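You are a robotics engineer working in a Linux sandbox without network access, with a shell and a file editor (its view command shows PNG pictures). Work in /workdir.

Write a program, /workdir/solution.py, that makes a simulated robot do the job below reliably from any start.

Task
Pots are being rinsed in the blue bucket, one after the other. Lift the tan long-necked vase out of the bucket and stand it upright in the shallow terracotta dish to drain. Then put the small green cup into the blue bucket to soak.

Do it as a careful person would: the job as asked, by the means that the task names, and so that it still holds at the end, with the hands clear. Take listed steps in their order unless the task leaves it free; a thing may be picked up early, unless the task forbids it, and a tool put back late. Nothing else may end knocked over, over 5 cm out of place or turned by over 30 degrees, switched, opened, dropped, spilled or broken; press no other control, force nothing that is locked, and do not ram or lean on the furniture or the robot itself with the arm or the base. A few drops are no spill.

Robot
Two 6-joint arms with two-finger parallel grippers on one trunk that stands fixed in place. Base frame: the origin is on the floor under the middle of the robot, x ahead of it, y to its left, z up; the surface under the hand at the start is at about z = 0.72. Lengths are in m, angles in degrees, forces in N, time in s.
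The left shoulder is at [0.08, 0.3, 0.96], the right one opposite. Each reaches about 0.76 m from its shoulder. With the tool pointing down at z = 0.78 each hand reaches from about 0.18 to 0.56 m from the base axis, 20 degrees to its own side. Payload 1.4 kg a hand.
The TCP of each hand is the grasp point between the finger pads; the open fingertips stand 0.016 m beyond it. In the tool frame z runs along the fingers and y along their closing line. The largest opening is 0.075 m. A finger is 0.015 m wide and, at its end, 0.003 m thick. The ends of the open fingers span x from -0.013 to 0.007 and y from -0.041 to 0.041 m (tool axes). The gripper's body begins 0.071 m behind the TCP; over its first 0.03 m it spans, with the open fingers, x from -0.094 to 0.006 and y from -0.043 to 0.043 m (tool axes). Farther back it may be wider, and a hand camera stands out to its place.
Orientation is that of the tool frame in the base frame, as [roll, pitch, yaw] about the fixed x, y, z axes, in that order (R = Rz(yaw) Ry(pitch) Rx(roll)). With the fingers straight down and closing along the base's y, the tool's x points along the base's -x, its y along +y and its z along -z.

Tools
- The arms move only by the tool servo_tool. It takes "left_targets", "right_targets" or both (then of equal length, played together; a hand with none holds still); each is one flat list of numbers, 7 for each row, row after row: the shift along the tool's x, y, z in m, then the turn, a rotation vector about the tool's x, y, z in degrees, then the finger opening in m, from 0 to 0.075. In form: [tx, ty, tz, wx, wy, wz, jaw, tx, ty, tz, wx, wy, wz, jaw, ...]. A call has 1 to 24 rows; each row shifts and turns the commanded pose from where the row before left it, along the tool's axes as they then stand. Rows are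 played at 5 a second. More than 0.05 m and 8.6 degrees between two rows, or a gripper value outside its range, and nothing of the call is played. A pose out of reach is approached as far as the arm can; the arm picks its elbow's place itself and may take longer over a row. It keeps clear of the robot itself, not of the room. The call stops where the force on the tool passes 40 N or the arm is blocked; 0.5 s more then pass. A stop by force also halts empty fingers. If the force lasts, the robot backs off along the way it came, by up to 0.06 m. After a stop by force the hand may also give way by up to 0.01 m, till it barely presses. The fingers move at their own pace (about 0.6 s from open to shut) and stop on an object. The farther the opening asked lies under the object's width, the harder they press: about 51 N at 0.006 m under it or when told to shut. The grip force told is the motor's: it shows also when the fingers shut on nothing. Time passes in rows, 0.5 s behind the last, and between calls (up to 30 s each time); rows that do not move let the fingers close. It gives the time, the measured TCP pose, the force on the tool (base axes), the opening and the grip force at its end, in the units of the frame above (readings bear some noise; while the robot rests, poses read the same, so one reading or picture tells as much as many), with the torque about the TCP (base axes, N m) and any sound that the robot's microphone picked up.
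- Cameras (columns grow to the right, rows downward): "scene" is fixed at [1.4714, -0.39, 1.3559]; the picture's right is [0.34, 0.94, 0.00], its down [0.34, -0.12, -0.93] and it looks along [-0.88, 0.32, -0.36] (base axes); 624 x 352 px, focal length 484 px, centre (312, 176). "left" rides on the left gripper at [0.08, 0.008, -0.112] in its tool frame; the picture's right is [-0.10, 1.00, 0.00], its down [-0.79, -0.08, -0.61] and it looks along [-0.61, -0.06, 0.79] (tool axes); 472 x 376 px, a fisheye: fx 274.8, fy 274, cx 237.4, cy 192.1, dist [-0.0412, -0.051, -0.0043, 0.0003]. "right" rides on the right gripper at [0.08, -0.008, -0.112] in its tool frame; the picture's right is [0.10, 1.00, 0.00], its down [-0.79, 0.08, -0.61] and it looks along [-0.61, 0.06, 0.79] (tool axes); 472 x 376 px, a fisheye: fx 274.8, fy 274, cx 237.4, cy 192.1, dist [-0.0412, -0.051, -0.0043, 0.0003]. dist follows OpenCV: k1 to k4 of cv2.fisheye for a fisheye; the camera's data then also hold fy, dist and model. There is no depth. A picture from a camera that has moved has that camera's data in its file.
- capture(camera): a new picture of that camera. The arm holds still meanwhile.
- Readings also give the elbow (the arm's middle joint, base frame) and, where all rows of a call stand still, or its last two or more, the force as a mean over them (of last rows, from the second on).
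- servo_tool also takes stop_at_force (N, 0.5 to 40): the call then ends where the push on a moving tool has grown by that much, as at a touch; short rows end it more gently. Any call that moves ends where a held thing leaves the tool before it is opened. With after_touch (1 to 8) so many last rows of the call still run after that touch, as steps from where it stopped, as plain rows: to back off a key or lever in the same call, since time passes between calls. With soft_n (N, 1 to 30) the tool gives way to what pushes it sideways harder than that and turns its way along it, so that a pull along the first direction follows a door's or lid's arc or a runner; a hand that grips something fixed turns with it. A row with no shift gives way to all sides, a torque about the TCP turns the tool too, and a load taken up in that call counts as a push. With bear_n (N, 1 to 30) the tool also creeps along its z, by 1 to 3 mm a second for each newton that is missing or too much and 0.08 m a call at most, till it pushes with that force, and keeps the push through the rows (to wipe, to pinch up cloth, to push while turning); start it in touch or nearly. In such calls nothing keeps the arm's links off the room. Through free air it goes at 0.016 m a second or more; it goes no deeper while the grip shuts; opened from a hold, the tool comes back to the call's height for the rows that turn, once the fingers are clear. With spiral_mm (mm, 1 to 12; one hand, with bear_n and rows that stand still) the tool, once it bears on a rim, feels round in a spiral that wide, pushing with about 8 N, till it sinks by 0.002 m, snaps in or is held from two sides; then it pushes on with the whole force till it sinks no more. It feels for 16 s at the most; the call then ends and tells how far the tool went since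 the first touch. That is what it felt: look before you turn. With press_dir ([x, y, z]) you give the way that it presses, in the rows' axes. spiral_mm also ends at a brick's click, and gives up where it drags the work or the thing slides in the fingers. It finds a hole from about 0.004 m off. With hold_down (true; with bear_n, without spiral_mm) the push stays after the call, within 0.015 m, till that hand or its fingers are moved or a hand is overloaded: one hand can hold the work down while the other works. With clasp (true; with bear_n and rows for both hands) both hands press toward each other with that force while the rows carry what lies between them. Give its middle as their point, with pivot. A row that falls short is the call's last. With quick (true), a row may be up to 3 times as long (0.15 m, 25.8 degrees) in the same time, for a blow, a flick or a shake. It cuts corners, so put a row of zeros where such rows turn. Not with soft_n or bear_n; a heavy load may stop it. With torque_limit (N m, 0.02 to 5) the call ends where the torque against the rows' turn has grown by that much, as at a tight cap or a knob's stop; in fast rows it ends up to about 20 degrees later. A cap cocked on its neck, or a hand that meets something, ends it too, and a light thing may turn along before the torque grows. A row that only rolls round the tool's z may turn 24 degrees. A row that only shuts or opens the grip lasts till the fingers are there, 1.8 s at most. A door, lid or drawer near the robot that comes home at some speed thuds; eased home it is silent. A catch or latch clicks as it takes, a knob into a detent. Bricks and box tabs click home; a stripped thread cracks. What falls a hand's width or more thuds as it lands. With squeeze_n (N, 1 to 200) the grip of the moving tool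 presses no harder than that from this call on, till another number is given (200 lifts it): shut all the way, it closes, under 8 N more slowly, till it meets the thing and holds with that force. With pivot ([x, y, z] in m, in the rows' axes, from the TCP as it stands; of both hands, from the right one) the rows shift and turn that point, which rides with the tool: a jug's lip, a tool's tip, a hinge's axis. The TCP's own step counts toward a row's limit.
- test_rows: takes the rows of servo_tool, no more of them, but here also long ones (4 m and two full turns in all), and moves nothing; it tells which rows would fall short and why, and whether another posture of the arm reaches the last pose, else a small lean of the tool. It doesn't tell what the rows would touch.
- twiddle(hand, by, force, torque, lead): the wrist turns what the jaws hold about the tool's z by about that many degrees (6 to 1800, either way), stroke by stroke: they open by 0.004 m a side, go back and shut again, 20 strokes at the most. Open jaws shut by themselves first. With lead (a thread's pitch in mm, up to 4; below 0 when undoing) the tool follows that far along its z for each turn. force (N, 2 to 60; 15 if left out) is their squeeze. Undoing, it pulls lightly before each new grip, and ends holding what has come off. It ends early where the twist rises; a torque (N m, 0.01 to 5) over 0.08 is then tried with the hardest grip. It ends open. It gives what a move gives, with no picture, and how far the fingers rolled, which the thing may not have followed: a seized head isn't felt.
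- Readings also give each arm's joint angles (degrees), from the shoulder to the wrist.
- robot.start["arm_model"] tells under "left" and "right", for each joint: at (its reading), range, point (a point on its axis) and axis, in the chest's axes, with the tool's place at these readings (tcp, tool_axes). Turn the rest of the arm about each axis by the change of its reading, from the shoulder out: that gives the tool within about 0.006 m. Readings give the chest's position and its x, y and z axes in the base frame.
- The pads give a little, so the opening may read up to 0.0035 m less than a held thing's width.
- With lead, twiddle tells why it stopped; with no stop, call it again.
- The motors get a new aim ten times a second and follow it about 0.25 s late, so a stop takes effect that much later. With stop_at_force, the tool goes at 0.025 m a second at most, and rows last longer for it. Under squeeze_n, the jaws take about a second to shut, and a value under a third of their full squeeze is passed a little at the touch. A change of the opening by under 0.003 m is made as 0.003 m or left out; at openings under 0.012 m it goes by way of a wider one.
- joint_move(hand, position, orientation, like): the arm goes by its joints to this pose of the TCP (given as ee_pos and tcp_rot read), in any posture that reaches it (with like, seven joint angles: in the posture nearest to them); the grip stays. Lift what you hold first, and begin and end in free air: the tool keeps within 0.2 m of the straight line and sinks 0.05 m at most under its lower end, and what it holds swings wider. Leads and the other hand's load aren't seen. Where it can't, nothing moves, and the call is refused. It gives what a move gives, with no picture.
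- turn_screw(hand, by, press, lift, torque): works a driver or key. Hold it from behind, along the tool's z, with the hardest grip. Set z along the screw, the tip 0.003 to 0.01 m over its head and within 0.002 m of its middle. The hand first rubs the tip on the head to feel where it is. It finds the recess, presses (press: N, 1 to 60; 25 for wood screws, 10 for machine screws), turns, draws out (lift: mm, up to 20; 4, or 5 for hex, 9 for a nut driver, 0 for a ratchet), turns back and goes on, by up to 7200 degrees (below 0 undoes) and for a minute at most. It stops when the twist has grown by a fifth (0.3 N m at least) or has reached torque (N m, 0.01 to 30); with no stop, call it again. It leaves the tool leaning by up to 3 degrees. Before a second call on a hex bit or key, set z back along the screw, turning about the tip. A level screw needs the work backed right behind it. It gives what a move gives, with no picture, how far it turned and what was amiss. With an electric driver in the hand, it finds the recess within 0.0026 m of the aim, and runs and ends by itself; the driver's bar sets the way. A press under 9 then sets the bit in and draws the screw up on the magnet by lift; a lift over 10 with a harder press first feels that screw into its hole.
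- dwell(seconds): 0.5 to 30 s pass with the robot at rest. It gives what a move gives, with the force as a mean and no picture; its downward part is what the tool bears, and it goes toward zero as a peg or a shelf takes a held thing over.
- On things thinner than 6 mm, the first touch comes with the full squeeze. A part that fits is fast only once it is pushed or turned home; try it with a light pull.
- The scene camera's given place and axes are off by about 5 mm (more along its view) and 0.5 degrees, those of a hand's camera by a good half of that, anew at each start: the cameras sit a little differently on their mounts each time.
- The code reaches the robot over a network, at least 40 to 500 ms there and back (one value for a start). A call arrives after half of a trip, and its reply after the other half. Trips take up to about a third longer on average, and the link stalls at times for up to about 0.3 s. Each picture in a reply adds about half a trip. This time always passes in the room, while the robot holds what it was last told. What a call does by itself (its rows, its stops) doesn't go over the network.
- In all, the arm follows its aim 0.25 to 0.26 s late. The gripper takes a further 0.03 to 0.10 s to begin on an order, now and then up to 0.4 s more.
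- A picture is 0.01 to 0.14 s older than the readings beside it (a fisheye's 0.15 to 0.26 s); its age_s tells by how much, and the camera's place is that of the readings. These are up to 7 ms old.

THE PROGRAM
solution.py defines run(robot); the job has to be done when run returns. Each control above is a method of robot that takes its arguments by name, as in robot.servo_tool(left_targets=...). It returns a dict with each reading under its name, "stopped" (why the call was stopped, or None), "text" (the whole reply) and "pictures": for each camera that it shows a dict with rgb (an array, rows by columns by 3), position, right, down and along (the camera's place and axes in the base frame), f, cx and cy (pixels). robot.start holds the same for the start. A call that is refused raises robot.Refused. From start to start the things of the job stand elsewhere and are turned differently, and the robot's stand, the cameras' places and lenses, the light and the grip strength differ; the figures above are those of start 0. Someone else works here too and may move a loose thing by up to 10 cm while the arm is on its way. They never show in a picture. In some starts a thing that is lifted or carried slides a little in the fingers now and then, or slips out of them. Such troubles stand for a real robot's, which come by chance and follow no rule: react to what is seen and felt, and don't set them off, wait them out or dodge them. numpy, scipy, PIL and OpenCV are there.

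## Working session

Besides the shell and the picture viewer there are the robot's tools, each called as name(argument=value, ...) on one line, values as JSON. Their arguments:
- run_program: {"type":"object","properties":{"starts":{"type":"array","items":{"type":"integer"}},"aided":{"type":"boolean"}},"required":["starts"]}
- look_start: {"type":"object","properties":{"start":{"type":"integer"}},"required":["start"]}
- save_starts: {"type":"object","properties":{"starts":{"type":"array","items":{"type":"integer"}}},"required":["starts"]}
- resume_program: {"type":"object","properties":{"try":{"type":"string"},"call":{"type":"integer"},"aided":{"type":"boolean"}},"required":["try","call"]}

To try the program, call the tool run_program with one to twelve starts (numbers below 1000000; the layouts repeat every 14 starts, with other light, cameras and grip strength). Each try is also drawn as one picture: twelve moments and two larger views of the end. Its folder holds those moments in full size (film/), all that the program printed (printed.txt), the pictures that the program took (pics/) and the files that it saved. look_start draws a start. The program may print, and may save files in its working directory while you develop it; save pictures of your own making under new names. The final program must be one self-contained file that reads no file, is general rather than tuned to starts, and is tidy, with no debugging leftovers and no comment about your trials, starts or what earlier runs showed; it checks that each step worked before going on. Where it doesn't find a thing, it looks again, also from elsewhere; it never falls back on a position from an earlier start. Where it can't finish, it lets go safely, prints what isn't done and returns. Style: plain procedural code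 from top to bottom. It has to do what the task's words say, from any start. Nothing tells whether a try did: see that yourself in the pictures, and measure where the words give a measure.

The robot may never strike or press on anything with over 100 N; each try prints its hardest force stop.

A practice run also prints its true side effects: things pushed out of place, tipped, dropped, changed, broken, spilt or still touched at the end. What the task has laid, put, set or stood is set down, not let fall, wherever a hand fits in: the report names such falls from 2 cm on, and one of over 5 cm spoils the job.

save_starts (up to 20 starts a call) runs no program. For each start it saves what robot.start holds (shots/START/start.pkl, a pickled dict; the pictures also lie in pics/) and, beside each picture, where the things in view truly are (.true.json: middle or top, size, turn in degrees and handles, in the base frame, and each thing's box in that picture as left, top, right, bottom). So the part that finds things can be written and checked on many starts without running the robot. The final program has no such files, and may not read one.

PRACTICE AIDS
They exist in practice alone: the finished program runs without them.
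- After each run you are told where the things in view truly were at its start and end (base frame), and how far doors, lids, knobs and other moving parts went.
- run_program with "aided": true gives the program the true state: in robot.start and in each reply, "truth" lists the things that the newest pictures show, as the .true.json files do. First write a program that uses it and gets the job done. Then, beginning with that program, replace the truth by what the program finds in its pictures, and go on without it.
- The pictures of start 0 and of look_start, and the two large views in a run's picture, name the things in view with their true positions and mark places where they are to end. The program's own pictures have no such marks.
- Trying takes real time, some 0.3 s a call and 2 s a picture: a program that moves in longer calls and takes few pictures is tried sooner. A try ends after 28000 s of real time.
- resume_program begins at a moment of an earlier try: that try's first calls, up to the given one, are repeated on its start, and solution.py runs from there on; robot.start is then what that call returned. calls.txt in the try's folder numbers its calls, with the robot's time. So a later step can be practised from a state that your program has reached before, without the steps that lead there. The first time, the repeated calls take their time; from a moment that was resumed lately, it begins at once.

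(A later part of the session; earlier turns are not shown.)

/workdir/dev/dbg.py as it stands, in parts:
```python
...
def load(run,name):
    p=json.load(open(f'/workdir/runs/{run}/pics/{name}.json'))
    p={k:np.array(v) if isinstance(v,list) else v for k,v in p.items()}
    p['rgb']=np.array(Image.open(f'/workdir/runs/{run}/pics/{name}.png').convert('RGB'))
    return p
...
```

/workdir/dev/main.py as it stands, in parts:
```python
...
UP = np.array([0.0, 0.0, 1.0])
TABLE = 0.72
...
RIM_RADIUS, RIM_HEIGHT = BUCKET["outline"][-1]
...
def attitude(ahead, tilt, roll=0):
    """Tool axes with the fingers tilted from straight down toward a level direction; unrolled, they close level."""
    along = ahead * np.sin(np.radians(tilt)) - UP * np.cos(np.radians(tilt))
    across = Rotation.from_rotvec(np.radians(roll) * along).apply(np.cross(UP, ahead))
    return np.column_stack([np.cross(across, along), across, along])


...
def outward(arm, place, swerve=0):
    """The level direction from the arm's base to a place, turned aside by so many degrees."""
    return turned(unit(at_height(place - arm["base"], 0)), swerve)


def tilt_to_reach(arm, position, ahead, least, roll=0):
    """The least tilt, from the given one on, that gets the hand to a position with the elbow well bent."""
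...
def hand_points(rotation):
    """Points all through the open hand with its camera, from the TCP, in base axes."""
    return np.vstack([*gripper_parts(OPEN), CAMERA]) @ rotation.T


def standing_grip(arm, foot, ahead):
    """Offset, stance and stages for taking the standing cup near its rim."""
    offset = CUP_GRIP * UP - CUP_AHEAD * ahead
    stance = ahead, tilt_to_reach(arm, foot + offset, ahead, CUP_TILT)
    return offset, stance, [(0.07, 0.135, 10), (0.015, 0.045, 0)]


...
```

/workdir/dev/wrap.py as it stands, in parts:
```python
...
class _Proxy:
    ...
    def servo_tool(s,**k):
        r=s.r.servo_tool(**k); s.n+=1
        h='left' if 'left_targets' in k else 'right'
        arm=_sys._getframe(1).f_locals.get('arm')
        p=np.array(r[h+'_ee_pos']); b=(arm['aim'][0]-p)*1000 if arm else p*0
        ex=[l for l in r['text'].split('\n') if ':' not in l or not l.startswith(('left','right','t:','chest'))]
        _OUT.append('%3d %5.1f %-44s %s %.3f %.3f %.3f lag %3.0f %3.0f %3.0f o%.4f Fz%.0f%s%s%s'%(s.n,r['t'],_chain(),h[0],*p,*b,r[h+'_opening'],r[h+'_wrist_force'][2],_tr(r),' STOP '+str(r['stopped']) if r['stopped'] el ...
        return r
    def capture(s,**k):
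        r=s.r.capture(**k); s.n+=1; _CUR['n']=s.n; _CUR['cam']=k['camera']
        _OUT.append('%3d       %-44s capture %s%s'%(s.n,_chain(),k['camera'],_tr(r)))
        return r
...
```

View /workdir/dev/z.png

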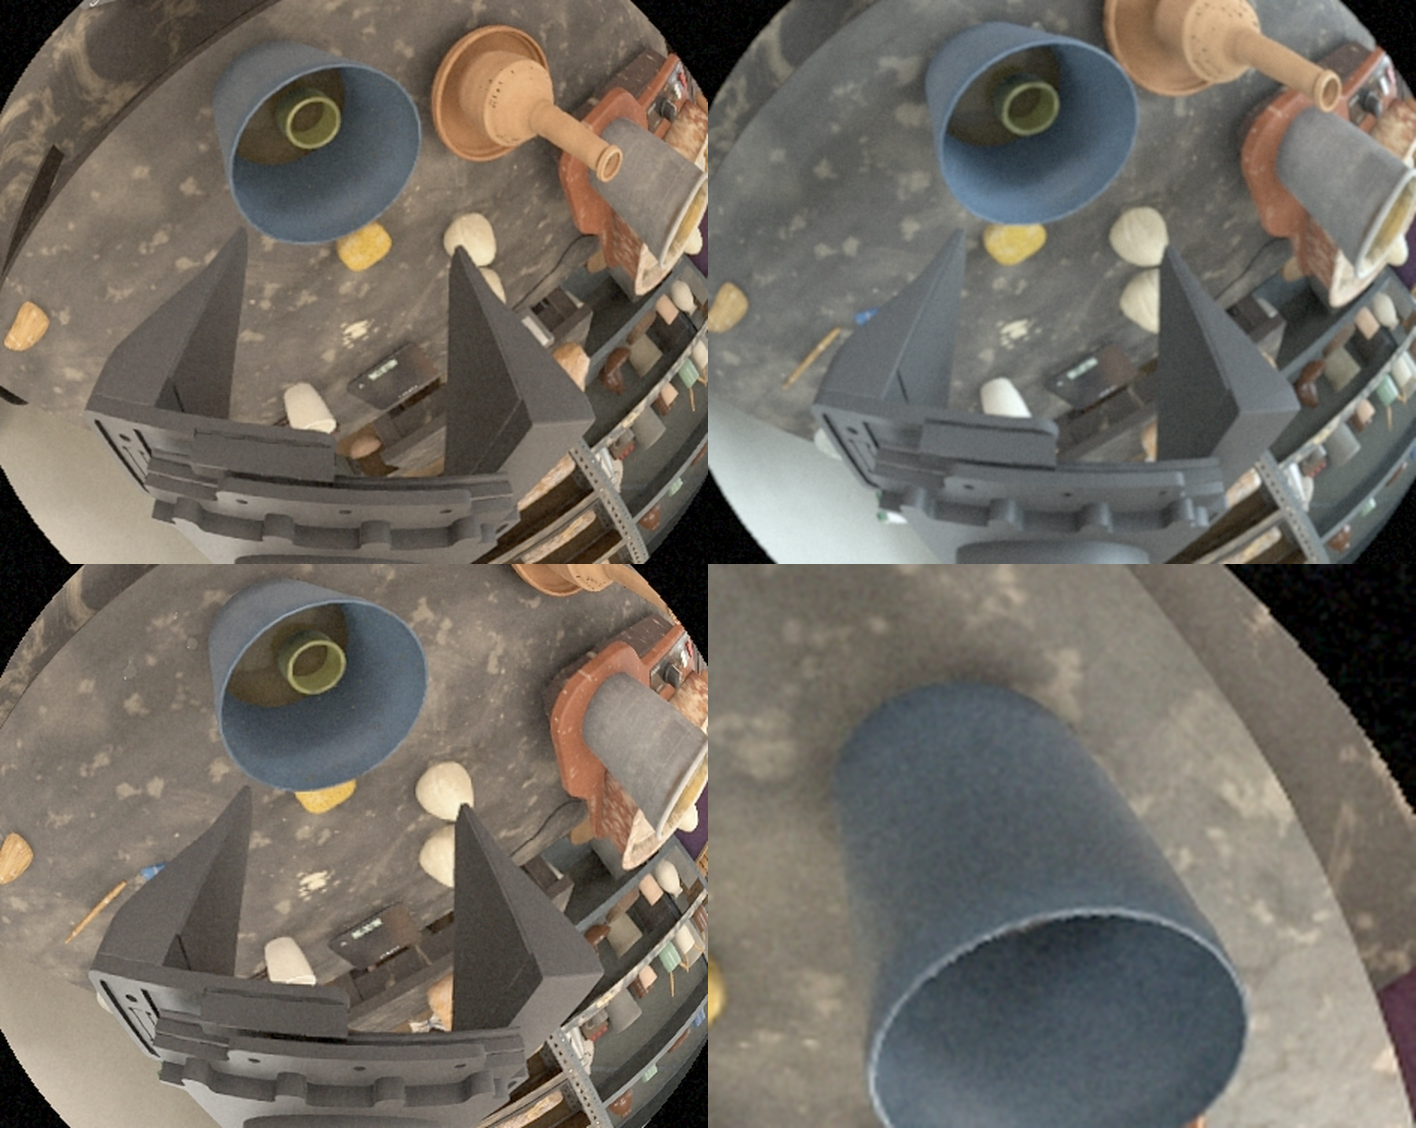

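View /workdir/runs/041_start48/film.png

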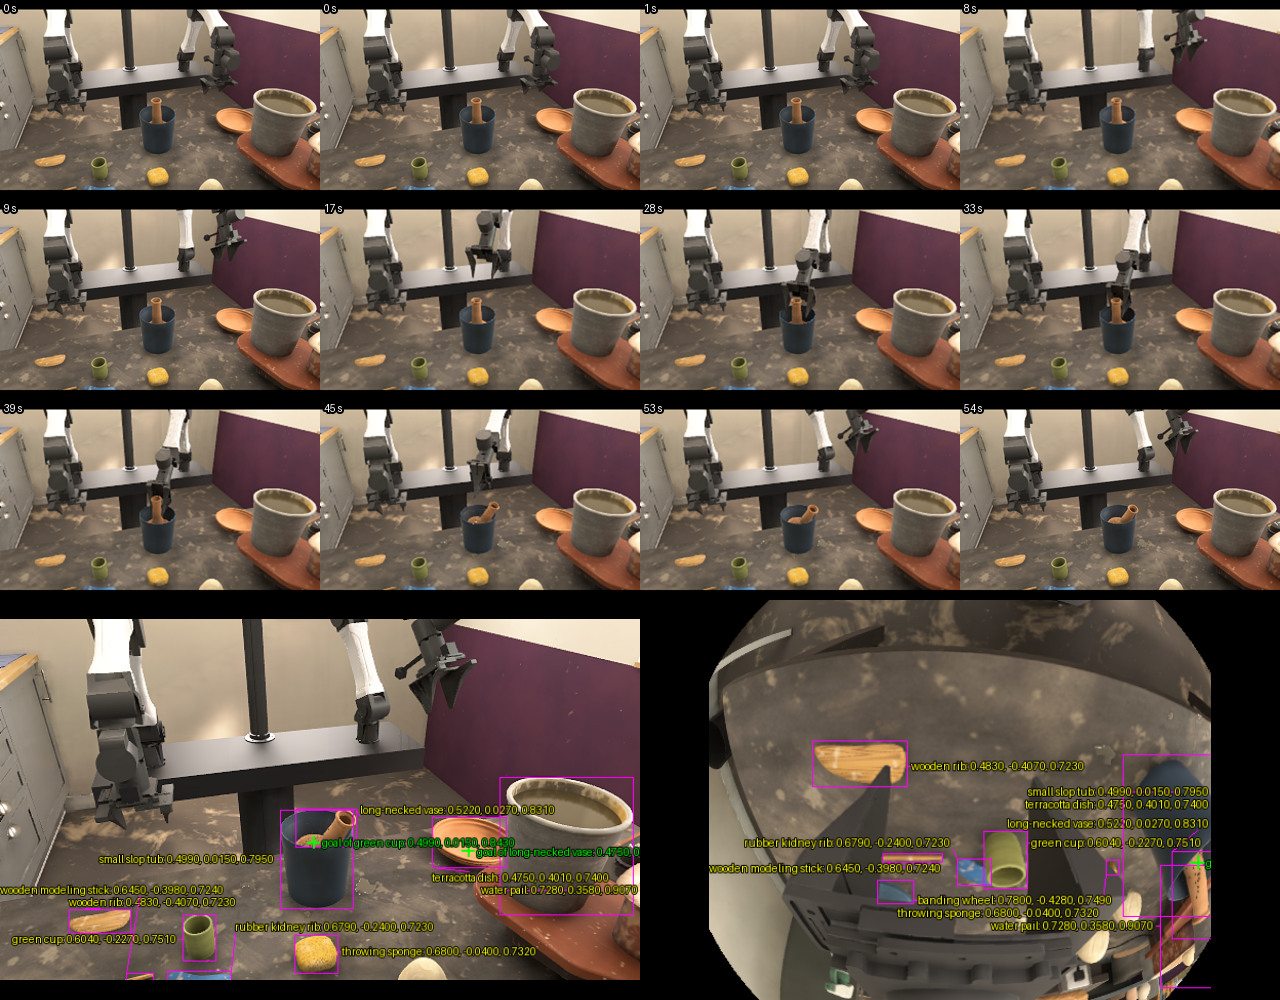

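```bash
cd /workdir; cat > solution.py <<'E'
def run(robot):
    def show(r):
        print(r.get('t'),[(t['name'][:9],t['centre'],t['tilt'],t['foot_top_z'][0]) for t in r.get('truth') or [] if t['name'] in('long-necked vase','small slop tub')])
    show(robot.capture(camera='scene'))
    r=robot.servo_tool(left_targets=[0,0,0,0,0,0,0.06]*3)
    show(robot.capture(camera='scene'))
    robot.dwell(seconds=2)
    show(robot.capture(camera='scene'))
E
```

```text
(no output)
```

resume_program(try="041_start54", call=29, aided=true)

```text
start 54: the program ran to its end; ended at 49 s after 5 calls; force stops 0; side effects: none; picture: runs/042_start54/film.png
truly, at the start (base frame, m): long-necked vase middle [0.5, 0.02, 0.829], turned -90.0 degrees; terracotta dish middle [0.519, 0.24, 0.74], turned -163.0 degrees; green cup middle [0.609, -0.227, 0.751], turned 95.0 degrees; small slop tub middle [0.5, 0.022, 0.795], turned -90.0 degrees; wooden rib middle [0.483, -0.397, 0.723], turned -90.0 degrees; wooden modeling stick middle [0.645, -0.388, 0.724], turned -85.0 degrees; rubber kidney rib middle [0.679, -0.23, 0.723], turned -110.0 degrees; water pail middle [0.728, 0.358, 0.907], turned -90.0 degrees; banding wheel head middle [0.78, -0.418, 0.796], turned to -0.0 degrees (shut 0.0, open 360.0); throwing sponge middle [0.68, -0.04, 0.732]; wheel speed knob middle [0.722, 0.565, 0.836], turned to 0.0 degrees (shut 0.0, open 200.0); banding wheel middle [0.78, -0.418, 0.749], turned -90.0 degrees
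truly, at the end (base frame, m): long-necked vase middle [0.523, 0.004, 0.832], turned -93.0 degrees; terracotta dish middle [0.519, 0.24, 0.74], turned -163.0 degrees; green cup middle [0.609, -0.227, 0.751], turned 95.0 degrees; small slop tub middle [0.498, 0.009, 0.795], turned -93.0 degrees; wooden rib middle [0.483, -0.397, 0.723], turned -90.0 degrees; throwing sponge middle [0.68, -0.04, 0.732]; wooden modeling stick middle [0.645, -0.388, 0.724], turned -85.0 degrees; rubber kidney rib middle [0.679, -0.23, 0.723], turned -110.0 degrees; small porcelain lump middle [0.8, 0.101, 0.75]; water pail middle [0.728, 0.358, 0.907], turned -90.0 degrees; banding wheel head middle [0.78, -0.418, 0.796], turned to -0.0 degrees (shut 0.0, open 360.0); banding wheel middle [0.78, -0.418, 0.749], turned -90.0 degrees
truly, parts that move: banding wheel head turns from 0 (shut) to 360 (open) degrees: -0 at the start, -0 to -0 on the way, -0 at the end; wheel speed knob turns from 0 (shut) to 200 (open) degrees: 0 at the start, 0 to 0 on the way, 0 at the end
None [('long-neck', [0.496, 0.024, 0.872], 4, 0.763), ('small slo', [0.5, 0.023, 0.795], 0, 0.72)]
None [('long-neck', [0.52, 0.006, 0.832], 25, 0.711), ('small slo', [0.498, 0.009, 0.795], 0, 0.72)]
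None [('long-neck', [0.523, 0.004, 0.832], 27, 0.709), ('small slo', [0.498, 0.009, 0.795], 0, 0.72)]
```

resume_program(try="041_start54", call=33, aided=true)

```text
start 54: the program ran to its end; ended at 52 s after 5 calls; force stops 0; side effects: spilled 8 ml or g; slop tub was pushed out of place; neck vase was dropped, not set down; something was spilt; long-necked vase was let fall 6 cm into its place; picture: runs/043_start54/film.png
truly, at the start (base frame, m): long-necked vase middle [0.5, 0.02, 0.829], turned -90.0 degrees; terracotta dish middle [0.519, 0.24, 0.74], turned -163.0 degrees; green cup middle [0.609, -0.227, 0.751], turned 95.0 degrees; small slop tub middle [0.5, 0.022, 0.795], turned -90.0 degrees; wooden rib middle [0.483, -0.397, 0.723], turned -90.0 degrees; wooden modeling stick middle [0.645, -0.388, 0.724], turned -85.0 degrees; rubber kidney rib middle [0.679, -0.23, 0.723], turned -110.0 degrees; water pail middle [0.728, 0.358, 0.907], turned -90.0 degrees; banding wheel head middle [0.78, -0.418, 0.796], turned to -0.0 degrees (shut 0.0, open 360.0); throwing sponge middle [0.68, -0.04, 0.732]; wheel speed knob middle [0.722, 0.565, 0.836], turned to 0.0 degrees (shut 0.0, open 200.0); banding wheel middle [0.78, -0.418, 0.749], turned -90.0 degrees
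truly, at the end (base frame, m): long-necked vase middle [0.499, 0.093, 0.829], turned -87.0 degrees; terracotta dish middle [0.519, 0.244, 0.74], turned -163.0 degrees; green cup middle [0.609, -0.227, 0.751], turned 95.0 degrees; small slop tub middle [0.499, 0.09, 0.795], turned -95.0 degrees; wooden rib middle [0.483, -0.397, 0.723], turned -90.0 degrees; wooden modeling stick middle [0.645, -0.388, 0.724], turned -85.0 degrees; throwing sponge middle [0.68, -0.04, 0.732]; rubber kidney rib middle [0.679, -0.23, 0.723], turned -110.0 degrees; small porcelain lump middle [0.8, 0.101, 0.75]; banding wheel head middle [0.78, -0.418, 0.796], turned to 0.0 degrees (shut 0.0, open 360.0); water pail middle [0.728, 0.358, 0.907], turned -90.0 degrees; banding wheel middle [0.78, -0.418, 0.749], turned -90.0 degrees
truly, parts that move: banding wheel head turns from 0 (shut) to 360 (open) degrees: -0 at the start, -0 to -0 on the way, 0 at the end; wheel speed knob turns from 0 (shut) to 200 (open) degrees: 0 at the start, 0 to 0 on the way, 0 at the end
None [('long-neck', [0.501, 0.02, 0.92], 2, 0.814), ('small slo', [0.5, 0.023, 0.795], 0, 0.72)]
None [('long-neck', [0.495, 0.083, 0.83], 1, 0.725), ('small slo', [0.497, 0.086, 0.797], 1, 0.72)]
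None [('long-neck', [0.497, 0.093, 0.829], 3, 0.722), ('small slo', [0.499, 0.09, 0.795], 0, 0.72)]
```

resume_program(try="041_start48", call=30, aided=true)

```text
start 48: the program ran to its end; ended at 48 s after 5 calls; force stops 0; side effects: long-necked vase was let fall 2 cm into its place; picture: runs/044_start48/film.png
truly, at the start (base frame, m): long-necked vase middle [0.5, 0.01, 0.829], turned -90.0 degrees; terracotta dish middle [0.475, 0.401, 0.74], turned -107.0 degrees; green cup middle [0.604, -0.227, 0.751], turned 82.0 degrees; small slop tub middle [0.5, 0.012, 0.795], turned -90.0 degrees; wooden rib middle [0.483, -0.407, 0.723], turned -90.0 degrees; wooden modeling stick middle [0.645, -0.398, 0.724], turned -85.0 degrees; rubber kidney rib middle [0.679, -0.24, 0.723], turned -110.0 degrees; water pail middle [0.728, 0.358, 0.907], turned -90.0 degrees; throwing sponge middle [0.68, -0.04, 0.732]; banding wheel head middle [0.78, -0.428, 0.796], turned to -0.0 degrees (shut 0.0, open 360.0); wheel speed knob middle [0.722, 0.565, 0.836], turned to 0.0 degrees (shut 0.0, open 200.0); banding wheel middle [0.78, -0.428, 0.749], turned -90.0 degrees
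truly, at the end (base frame, m): long-necked vase middle [0.518, -0.018, 0.832], turned -90.0 degrees; terracotta dish middle [0.475, 0.401, 0.74], turned -107.0 degrees; green cup middle [0.604, -0.227, 0.751], turned 82.0 degrees; small slop tub middle [0.512, 0.006, 0.795], turned -88.0 degrees; wooden rib middle [0.483, -0.407, 0.723], turned -90.0 degrees; throwing sponge middle [0.68, -0.04, 0.732]; wooden modeling stick middle [0.645, -0.398, 0.724], turned -85.0 degrees; rubber kidney rib middle [0.679, -0.24, 0.723], turned -110.0 degrees; small porcelain lump middle [0.8, 0.101, 0.75]; banding wheel head middle [0.78, -0.428, 0.796], turned to -0.0 degrees (shut 0.0, open 360.0); water pail middle [0.728, 0.358, 0.907], turned -90.0 degrees; banding wheel middle [0.78, -0.428, 0.749], turned -90.0 degrees
truly, parts that move: banding wheel head turns from 0 (shut) to 360 (open) degrees: -0 at the start, -0 to -0 on the way, -0 at the end; wheel speed knob turns from 0 (shut) to 200 (open) degrees: 0 at the start, 0 to 0 on the way, 0 at the end
None [('long-neck', [0.496, 0.012, 0.858], 4, 0.749), ('small slo', [0.5, 0.012, 0.795], 0, 0.72)]
None [('long-neck', [0.518, -0.015, 0.832], 26, 0.71), ('small slo', [0.512, 0.006, 0.795], 0, 0.72)]
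None [('long-neck', [0.518, -0.018, 0.832], 27, 0.709), ('small slo', [0.512, 0.006, 0.795], 0, 0.72)]
```

```bash
cd /workdir; ls runs | tail -5; wc -l dev/main.py dev/t_low.py solution.py; cp dev/main.py solution.py; dev/tr 039_start52 130 | sed -n '/drain_vase/,$p' | head -60
```

```text
041_start54
041_start57
042_start54
043_start54
044_start48
  839 dev/main.py
  843 dev/t_low.py
    8 solution.py
 1690 total
 => drain_vase True
 65 96.0 park/travel/settle l 0.301 0.372 1.021 lag 0 1 -1 o0.0750 Fz2
 find BUCKET: [ 0.42 -0.029 0.721] err ax [-0. -0.] e0.89 f0.98 d3.7
 => locate (array([ 0.42 , -0.029, 0.721]), array([-0., -0., 1.]))
 find_cup CUP: [ 0.565 -0.141 0.72 ] err ax [0. 0.] e0.82 f0.97 d3.3
 => locate (array([ 0.565, -0.141, 0.72 ]), array([0., 0., 1.]))
 68 100.0 grasp_cup/view/travel r 0.398 -0.301 0.999 lag 1 1 1 o0.0750 Fz-1
 69 102.4 grasp_cup/view/travel/settle r 0.443 -0.181 0.998 lag -2 2 3 o0.0750 Fz2
 find_cup CUP: [ 0.569 -0.145 0.733] err ax [-0.7 0.7] e0.99 f1.00 d6.2
 => level_by [ 0.566 -0.142 0.732]
 71 105.3 grasp_cup/grasp/travel r 0.497 -0.177 1.005 lag 0 2 -2 o0.0750 Fz-2
 72 107.2 grasp_cup/grasp/travel/settle r 0.501 -0.174 0.926 lag -1 0 -6 o0.0750 Fz2
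 find CUP: [ 0.567 -0.147 0.728] err ax [-0.7 0.6] e1.00 f1.00 d3.8
 => level_by [ 0.564 -0.145 0.728]
 74 110.8 grasp_cup/grasp/settle r 0.547 -0.154 0.827 lag 0 2 -5 o0.0750 Fz2
 find CUP: [ 0.563 -0.143 0.724] err ax [-0.9 -0. ] e0.98 f1.00 d1.5
 => level_by [ 0.562 -0.143 0.724]
 76 113.3 grasp_cup/grasp/settle r 0.557 -0.146 0.779 lag 1 3 -5 o0.0750 Fz2
 find CUP: [ 0.564 -0.142 0.721] err ax [ 0.9 -0.3] e0.77 f1.00 d1.0
 => level_by [ 0.565 -0.142 0.721]
 78 115.4 grasp_cup/grasp/settle r 0.562 -0.143 0.776 lag 0 3 -4 o0.0750 Fz2
 find CUP: [ 0.562 -0.143 0.724] err ax [-0.5 0.2] e0.76 f0.99 d1.0
 => level_by [ 0.562 -0.143 0.724]
 80 117.3 grasp_cup/grasp/settle r 0.559 -0.144 0.774 lag 0 2 1 o0.0750 Fz-2
 81 118.6 grasp_cup/grasp/settle r 0.556 -0.145 0.773 lag 3 2 8 o0.0750 Fz-4
 82 119.7 grasp_cup/grasp/settle r 0.559 -0.144 0.779 lag 2 2 8 o0.0750 Fz-2
 find CUP: [ 0.564 -0.143 0.723] err ax [1.2 0.1] e0.80 f1.00 d1.0
 => level_by [ 0.566 -0.143 0.723]
 84 124.0 grasp_cup/grasp/shut_jaw r 0.558 -0.144 0.779 lag 3 2 8 o0.0483 Fz-1
 85 125.6 grasp_cup/grasp/shut_jaw r 0.558 -0.144 0.779 lag 3 1 8 o0.0475 Fz-0
 => grasp True
 86 126.8 lift/climb r 0.552 -0.147 0.780 lag 9 4 15 o0.0475 Fz-2
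 87 128.2 lift/climb r 0.556 -0.144 0.786 lag 10 4 17 o0.0475 Fz-4
 88 129.5 lift/climb r 0.560 -0.144 0.794 lag 8 4 17 o0.0475 Fz-4
 89 131.5 lift/climb r 0.563 -0.141 0.822 lag 3 1 14 o0.0000 Fz-3 STOP stopped in row 4 (right hand): the held thing left the tool
 => lift False
 90 133.9 park/travel r 0.564 -0.142 1.002 lag -1 1 -2 o0.0000 Fz-2
 91 137.7 park/travel/settle r 0.301 -0.371 1.018 lag -2 0 0 o0.0000 Fz1
 find BUCKET: [ 0.421 -0.029 0.722] err ax [-0. -0.] e0.94 f0.99 d3.6
 => locate (array([ 0.421, -0.029, 0.722]), array([-0., -0., 1.]))
 find_cup CUP: [ 0.566 -0.132 0.72 ] err ax [0. 0.] e0.82 f0.97 d3.3
 => locate (array([ 0.566, -0.132, 0.72 ]), array([0., 0., 1.]))
 94 142.6 grasp_cup/view/travel/settle r 0.439 -0.176 1.002 lag 2 2 -1 o0.0000 Fz-2
 95 144.7 grasp_cup/view/set_jaw r 0.439 -0.175 1.002 lag 2 1 -1 o0.0747 Fz-1
 find_cup CUP: [ 0.568 -0.131 0.733] err ax [ 0.1 -0.1] e1.00 f1.00 d6.2
 => level_by [ 0.568 -0.131 0.733]
 97 147.8 grasp_cup/grasp/travel r 0.510 -0.174 1.002 lag 2 -2 -3 o0.0747 Fz-3
 98 149.6 grasp_cup/grasp/travel/settle r 0.510 -0.178 0.921 lag 1 -1 -1 o0.0747 Fz2
 find CUP: [ 0.57 -0.138 0.727] err ax [-0.9 0.6] e1.00 f1.00 d3.8
 => level_by [ 0.567 -0.136 0.727]
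100 153.1 grasp_cup/grasp/settle r 0.556 -0.150 0.833 lag -3 2 -7 o0.0747 Fz2
101 154.3 grasp_cup/grasp/settle r 0.552 -0.148 0.826 lag -3 2 -7 o0.0747 Fz2
 find CUP: [ 0.567 -0.133 0.722] err ax [-0.1 -0.1] e0.92 f1.00 d1.5
 => level_by [ 0.567 -0.133 0.722]
103 156.8 grasp_cup/grasp/settle r 0.560 -0.135 0.773 lag 1 2 -2 o0.0747 Fz2
104 158.1 grasp_cup/grasp/settle r 0.564 -0.134 0.776 lag 1 0 -1 o0.0747 Fz-1
 find CUP: [ 0.566 -0.133 0.722] err ax [0.9 0.4] e0.78 f0.99 d1.0
 => level_by [ 0.567 -0.133 0.722]
106 162.3 grasp_cup/grasp/shut_jaw r 0.564 -0.133 0.776 lag 1 -0 -1 o0.0490 Fz1
107 163.9 grasp_cup/grasp/shut_jaw r 0.564 -0.133 0.776 lag 0 -1 -1 o0.0485 Fz0
```

```bash
cd /workdir; cat > dev/m1.py <<'E'
import sys,pickle,glob
sys.path.insert(0,'/workdir/dev')
exec(open('/workdir/dev/main.py').read())
arm={'name':'right','base':np.array([0.06,-0.3,0.96]),'shoulder_out':0.02,'length':np.hypot(0.119,0.2357)+np.hypot(0.2421,0.0706),'wrist':np.array([-0.042,0,-0.2407])}
for cup,bucket in [((0.603,-0.115,0.729),(0.503,-0.014,0.72)),((0.618,-0.117,0.72),(0.5,-0.008,0.72)),((0.689,-0.122,0.72),(0.55,0.012,0.72)),((0.641,-0.112,0.72),(0.45,0.0,0.72))]:
    cup,bucket=np.array(cup),np.array(bucket); print(cup,bucket)
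    for d in range(-60,61,10):
        offset,stance,stages=standing_grip(arm,cup,outward(arm,cup,d))
        way=np.linspace(0*UP,stages[0][1]*UP-stages[0][0]*stance[0],6)
        hand=(hand_points(attitude(*stance))[:,None]+cup+offset+way).reshape(-1,3)
        gap=np.maximum(np.linalg.norm((hand-bucket)[:,:2],axis=1)-RIM_RADIUS,hand[:,2]-TABLE-RIM_HEIGHT)
        p=cup+offset+way[-1]
        print(' ',d,'tilt',stance[1],'first',tilt_to_reach(arm,p,stance[0],stance[1]-10),'gap %.3f'%gap.min(),'low %.3f'%(hand[:,2].min()-TABLE),'merit %.4f'%(min(gap.min(),0.02)-0.0002*abs(d)))
E
python3 dev/m1.py
```

```text
[ 0.603 -0.115  0.729] [ 0.503 -0.014  0.72 ]
  -60 tilt 54 first 69 gap -0.049 low 0.047 merit -0.0608
  -50 tilt 38 first 42 gap -0.063 low 0.049 merit -0.0731
  -40 tilt 38 first 32 gap -0.041 low 0.049 merit -0.0492
  -30 tilt 38 first 28 gap -0.017 low 0.049 merit -0.0234
  -20 tilt 38 first 28 gap -0.017 low 0.049 merit -0.0213
  -10 tilt 38 first 28 gap -0.017 low 0.049 merit -0.0193
  0 tilt 38 first 28 gap -0.017 low 0.049 merit -0.0173
  10 tilt 38 first 28 gap -0.010 low 0.049 merit -0.0122
  20 tilt 38 first 28 gap -0.004 low 0.049 merit -0.0076
  30 tilt 38 first 28 gap -0.000 low 0.049 merit -0.0064
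  40 tilt 38 first 32 gap 0.002 low 0.049 merit -0.0059
  50 tilt 38 first 42 gap 0.009 low 0.049 merit -0.0015
  60 tilt 54 first 69 gap 0.032 low 0.047 merit 0.0080
[ 0.618 -0.117  0.72 ] [ 0.5   -0.008  0.72 ]
  -60 tilt 80 first 80 gap -0.066 low -0.017 merit -0.0781
  -50 tilt 45 first 47 gap -0.063 low 0.041 merit -0.0732
  -40 tilt 38 first 35 gap -0.042 low 0.040 merit -0.0501
  -30 tilt 38 first 29 gap -0.017 low 0.040 merit -0.0228
  -20 tilt 38 first 28 gap -0.001 low 0.040 merit -0.0050
  -10 tilt 38 first 28 gap -0.004 low 0.040 merit -0.0058
  0 tilt 38 first 28 gap -0.003 low 0.040 merit -0.0027
  10 tilt 38 first 28 gap 0.005 low 0.040 merit 0.0028
  20 tilt 38 first 28 gap 0.013 low 0.040 merit 0.0086
  30 tilt 38 first 29 gap 0.017 low 0.040 merit 0.0108
  40 tilt 38 first 35 gap 0.017 low 0.040 merit 0.0090
  50 tilt 45 first 47 gap 0.027 low 0.041 merit 0.0100
  60 tilt 80 first 80 gap 0.049 low -0.017 merit 0.0080
[ 0.689 -0.122  0.72 ] [0.55  0.012 0.72 ]
  -60 tilt 80 first 80 gap -0.048 low -0.017 merit -0.0601
  -50 tilt 80 first 80 gap -0.064 low -0.017 merit -0.0744
  -40 tilt 69 first 59 gap -0.038 low 0.005 merit -0.0462
  -30 tilt 55 first 47 gap -0.010 low 0.036 merit -0.0158
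  -20 tilt 49 first 41 gap 0.009 low 0.042 merit 0.0052
  -10 tilt 47 first 38 gap 0.016 low 0.041 merit 0.0139
  0 tilt 46 first 37 gap 0.022 low 0.041 merit 0.0200
  10 tilt 47 first 38 gap 0.034 low 0.041 merit 0.0180
  20 tilt 49 first 41 gap 0.044 low 0.042 merit 0.0160
  30 tilt 55 first 47 gap 0.051 low 0.036 merit 0.0140
  40 tilt 69 first 59 gap 0.068 low 0.005 merit 0.0120
  50 tilt 80 first 80 gap 0.079 low -0.017 merit 0.0100
  60 tilt 80 first 80 gap 0.081 low -0.017 merit 0.0080
[ 0.641 -0.112  0.72 ] [0.45 0.   0.72]
  -60 tilt 80 first 80 gap -0.052 low -0.017 merit -0.0642
  -50 tilt 59 first 58 gap -0.034 low 0.027 merit -0.0435
  -40 tilt 46 first 42 gap -0.028 low 0.041 merit -0.0360
  -30 tilt 40 first 35 gap -0.016 low 0.040 merit -0.0217
  -20 tilt 38 first 31 gap 0.008 low 0.040 merit 0.0040
  -10 tilt 38 first 29 gap 0.038 low 0.040 merit 0.0180
  0 tilt 38 first 28 gap 0.039 low 0.040 merit 0.0200
  10 tilt 38 first 29 gap 0.046 low 0.040 merit 0.0180
  20 tilt 38 first 31 gap 0.059 low 0.040 merit 0.0160
  30 tilt 40 first 35 gap 0.070 low 0.040 merit 0.0140
  40 tilt 46 first 42 gap 0.077 low 0.041 merit 0.0120
  50 tilt 59 first 58 gap 0.087 low 0.027 merit 0.0100
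  60 tilt 80 first 80 gap 0.107 low -0.017 merit 0.0080
```

```bash
cd /workdir; for f in runs/*/res.txt; do echo "$f $(wc -l < $f) lines: $(head -1 $f | cut -c1-100)"; done; python3 - <<'E'
import glob
R=[]
for f in glob.glob('/workdir/runs/*/res.txt'):
    for l in open(f):
        p=l.split()
        if len(p)==11 and p[0] in('direct','soft','step'):
            R.append((f.split('/')[3],p[0],*map(float,p[1:])))
print(len(R))
for r in R:
    if max(r[5:8])>=3: print(r)
E
```

```text
runs/017_start22/res.txt 32 lines: direct off -4 tub 0 0 0 vase 3 t 2 3 3 z 0.829
runs/017_start23/res.txt 25 lines: direct off -3 tub 0 0 0 vase 4 t 2 3 3 z 0.829
runs/017_start28/res.txt 32 lines: direct off -1 tub 0 0 0 vase 0 t 2 2 2 z 0.829
runs/017_start30/res.txt 2 lines: direct off -3 tub 0 0 0 vase 3 t 2 3 3 z 0.829
runs/034_start22/res.txt 2 lines: direct 173.0 14.5 1.7 0 0 0 2 2 3 0.0342
runs/034_start23/res.txt 2 lines: direct 166.2 9.3 0.9 0 0 0 2 2 2 0.0348
runs/034_start28/res.txt 16 lines: direct 172.1 6.7 -4.2 0 0 0 2 3 3 0.0332
runs/034_start30/res.txt 7 lines: direct 165.8 -0.1 3.8 0 0 0 2 2 2 0.0365
runs/034_start32/res.txt 23 lines: direct 177.7 11.8 1.8 0 0 0 2 2 2 0.034
runs/034_start33/res.txt 13 lines: direct 176.4 1.6 1.9 0 0 0 2 2 2 0.0354
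63
('034_start23', 'soft', 175.2, -0.2, 0.3, 18.0, 4.0, 2.0, 2.0, 8.0, 27.0, 0.0348)
('034_start22', 'soft', 173.3, 6.6, -6.5, 17.0, 0.0, 35.0, 3.0, 5.0, 11.0, 0.0335)
('034_start30', 'direct', 169.8, 7.5, 1.3, 0.0, 12.0, 13.0, 3.0, 1.0, 18.0, 0.0348)
('034_start28', 'step', 168.2, 12.2, 4.4, 8.0, 1.0, 23.0, 3.0, 1.0, 7.0, 0.0323)
('034_start33', 'direct', 177.9, 13.3, -8.8, 0.0, 1.0, 4.0, 2.0, 2.0, 24.0, 0.0342)
('034_start32', 'step', 175.2, 14.3, 5.6, 13.0, 0.0, 0.0, 4.0, 2.0, 2.0, 0.034)
('034_start32', 'soft', 174.6, -4.0, 4.8, 1.0, 1.0, 20.0, 2.0, 2.0, 29.0, 0.0347)
```

```bash
cd /workdir; f=$(ls shots/*/pics/*scene.true.json | head -1); python3 -c "
import json,sys
for t in json.load(open('$f')) if isinstance(json.load(open('$f')),list) else json.load(open('$f'))['things']:
    if t['name'] in('long-necked vase','small slop tub'): print(t)
"; cat dev/g1.py; python3 dev/g1.py | tail -70 | cut -c1-120
```

```text
{'name': 'long-necked vase', 'centre': [0.439, -0.032, 0.829], 'size': [0.112, 0.112, 0.208], 'yaw': -90.0, 'tilt': 2, 'foot_top_z': [0.722, 0.936], 'box': [294, 180, 312, 218]}
{'name': 'small slop tub', 'centre': [0.439, -0.03, 0.795], 'size': [0.14, 0.14, 0.15], 'yaw': -90.0, 'tilt': 0, 'foot_top_z': [0.72, 0.87], 'box': [276, 195, 333, 272]}
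import re,glob,sys
import numpy as np
for f in sorted(glob.glob('runs/0[0-9][0-9]_*/trace.txt')):
    prev={};first=None;st=0
    for l in open(f):
        cur=dict(prev)
        for k,x,y,z,t in re.findall(r'(\w+)\(([-\d.]+) ([-\d.]+) z([-\d.]+) t(\d+)\)',l): cur[k]=np.array(list(map(float,(x,y,z,t))))
        m=re.match(r'\s*(\d+)\s+([\d.]+) (\S+)\s+l ([-\d.]+) ([-\d.]+) ([-\d.]+) lag.*? o([\d.]+)',l)
        if m and float(m[7])<0.05 and st==0 and 'vase' in prev and 'tub' in prev:
            a=prev['vase'][:2]-[0.06,0.3]; a/=np.linalg.norm(a); c=np.array([-a[1],a[0]])
            dv=(cur['vase']-prev['vase'])[:2]*1000; dt=(cur['tub']-prev['tub'])[:2]*1000
            print(f.split('/')[1].replace('_start',':'),'v %3.0f %3.0f t%d tub %3.0f %3.0f'%(dv@a,dv@c,cur['vase'][3],dt@a,dt@c),end=' | ' ); st=1
        prev=cur
print()
006:0 v  -0  -4 t2 tub   0   0 | 007:1 v   1   5 t2 tub   0   0 | 007:3 v   0   2 t2 tub   0   0 | 007:4 v  -1  -3 t2 tu
```

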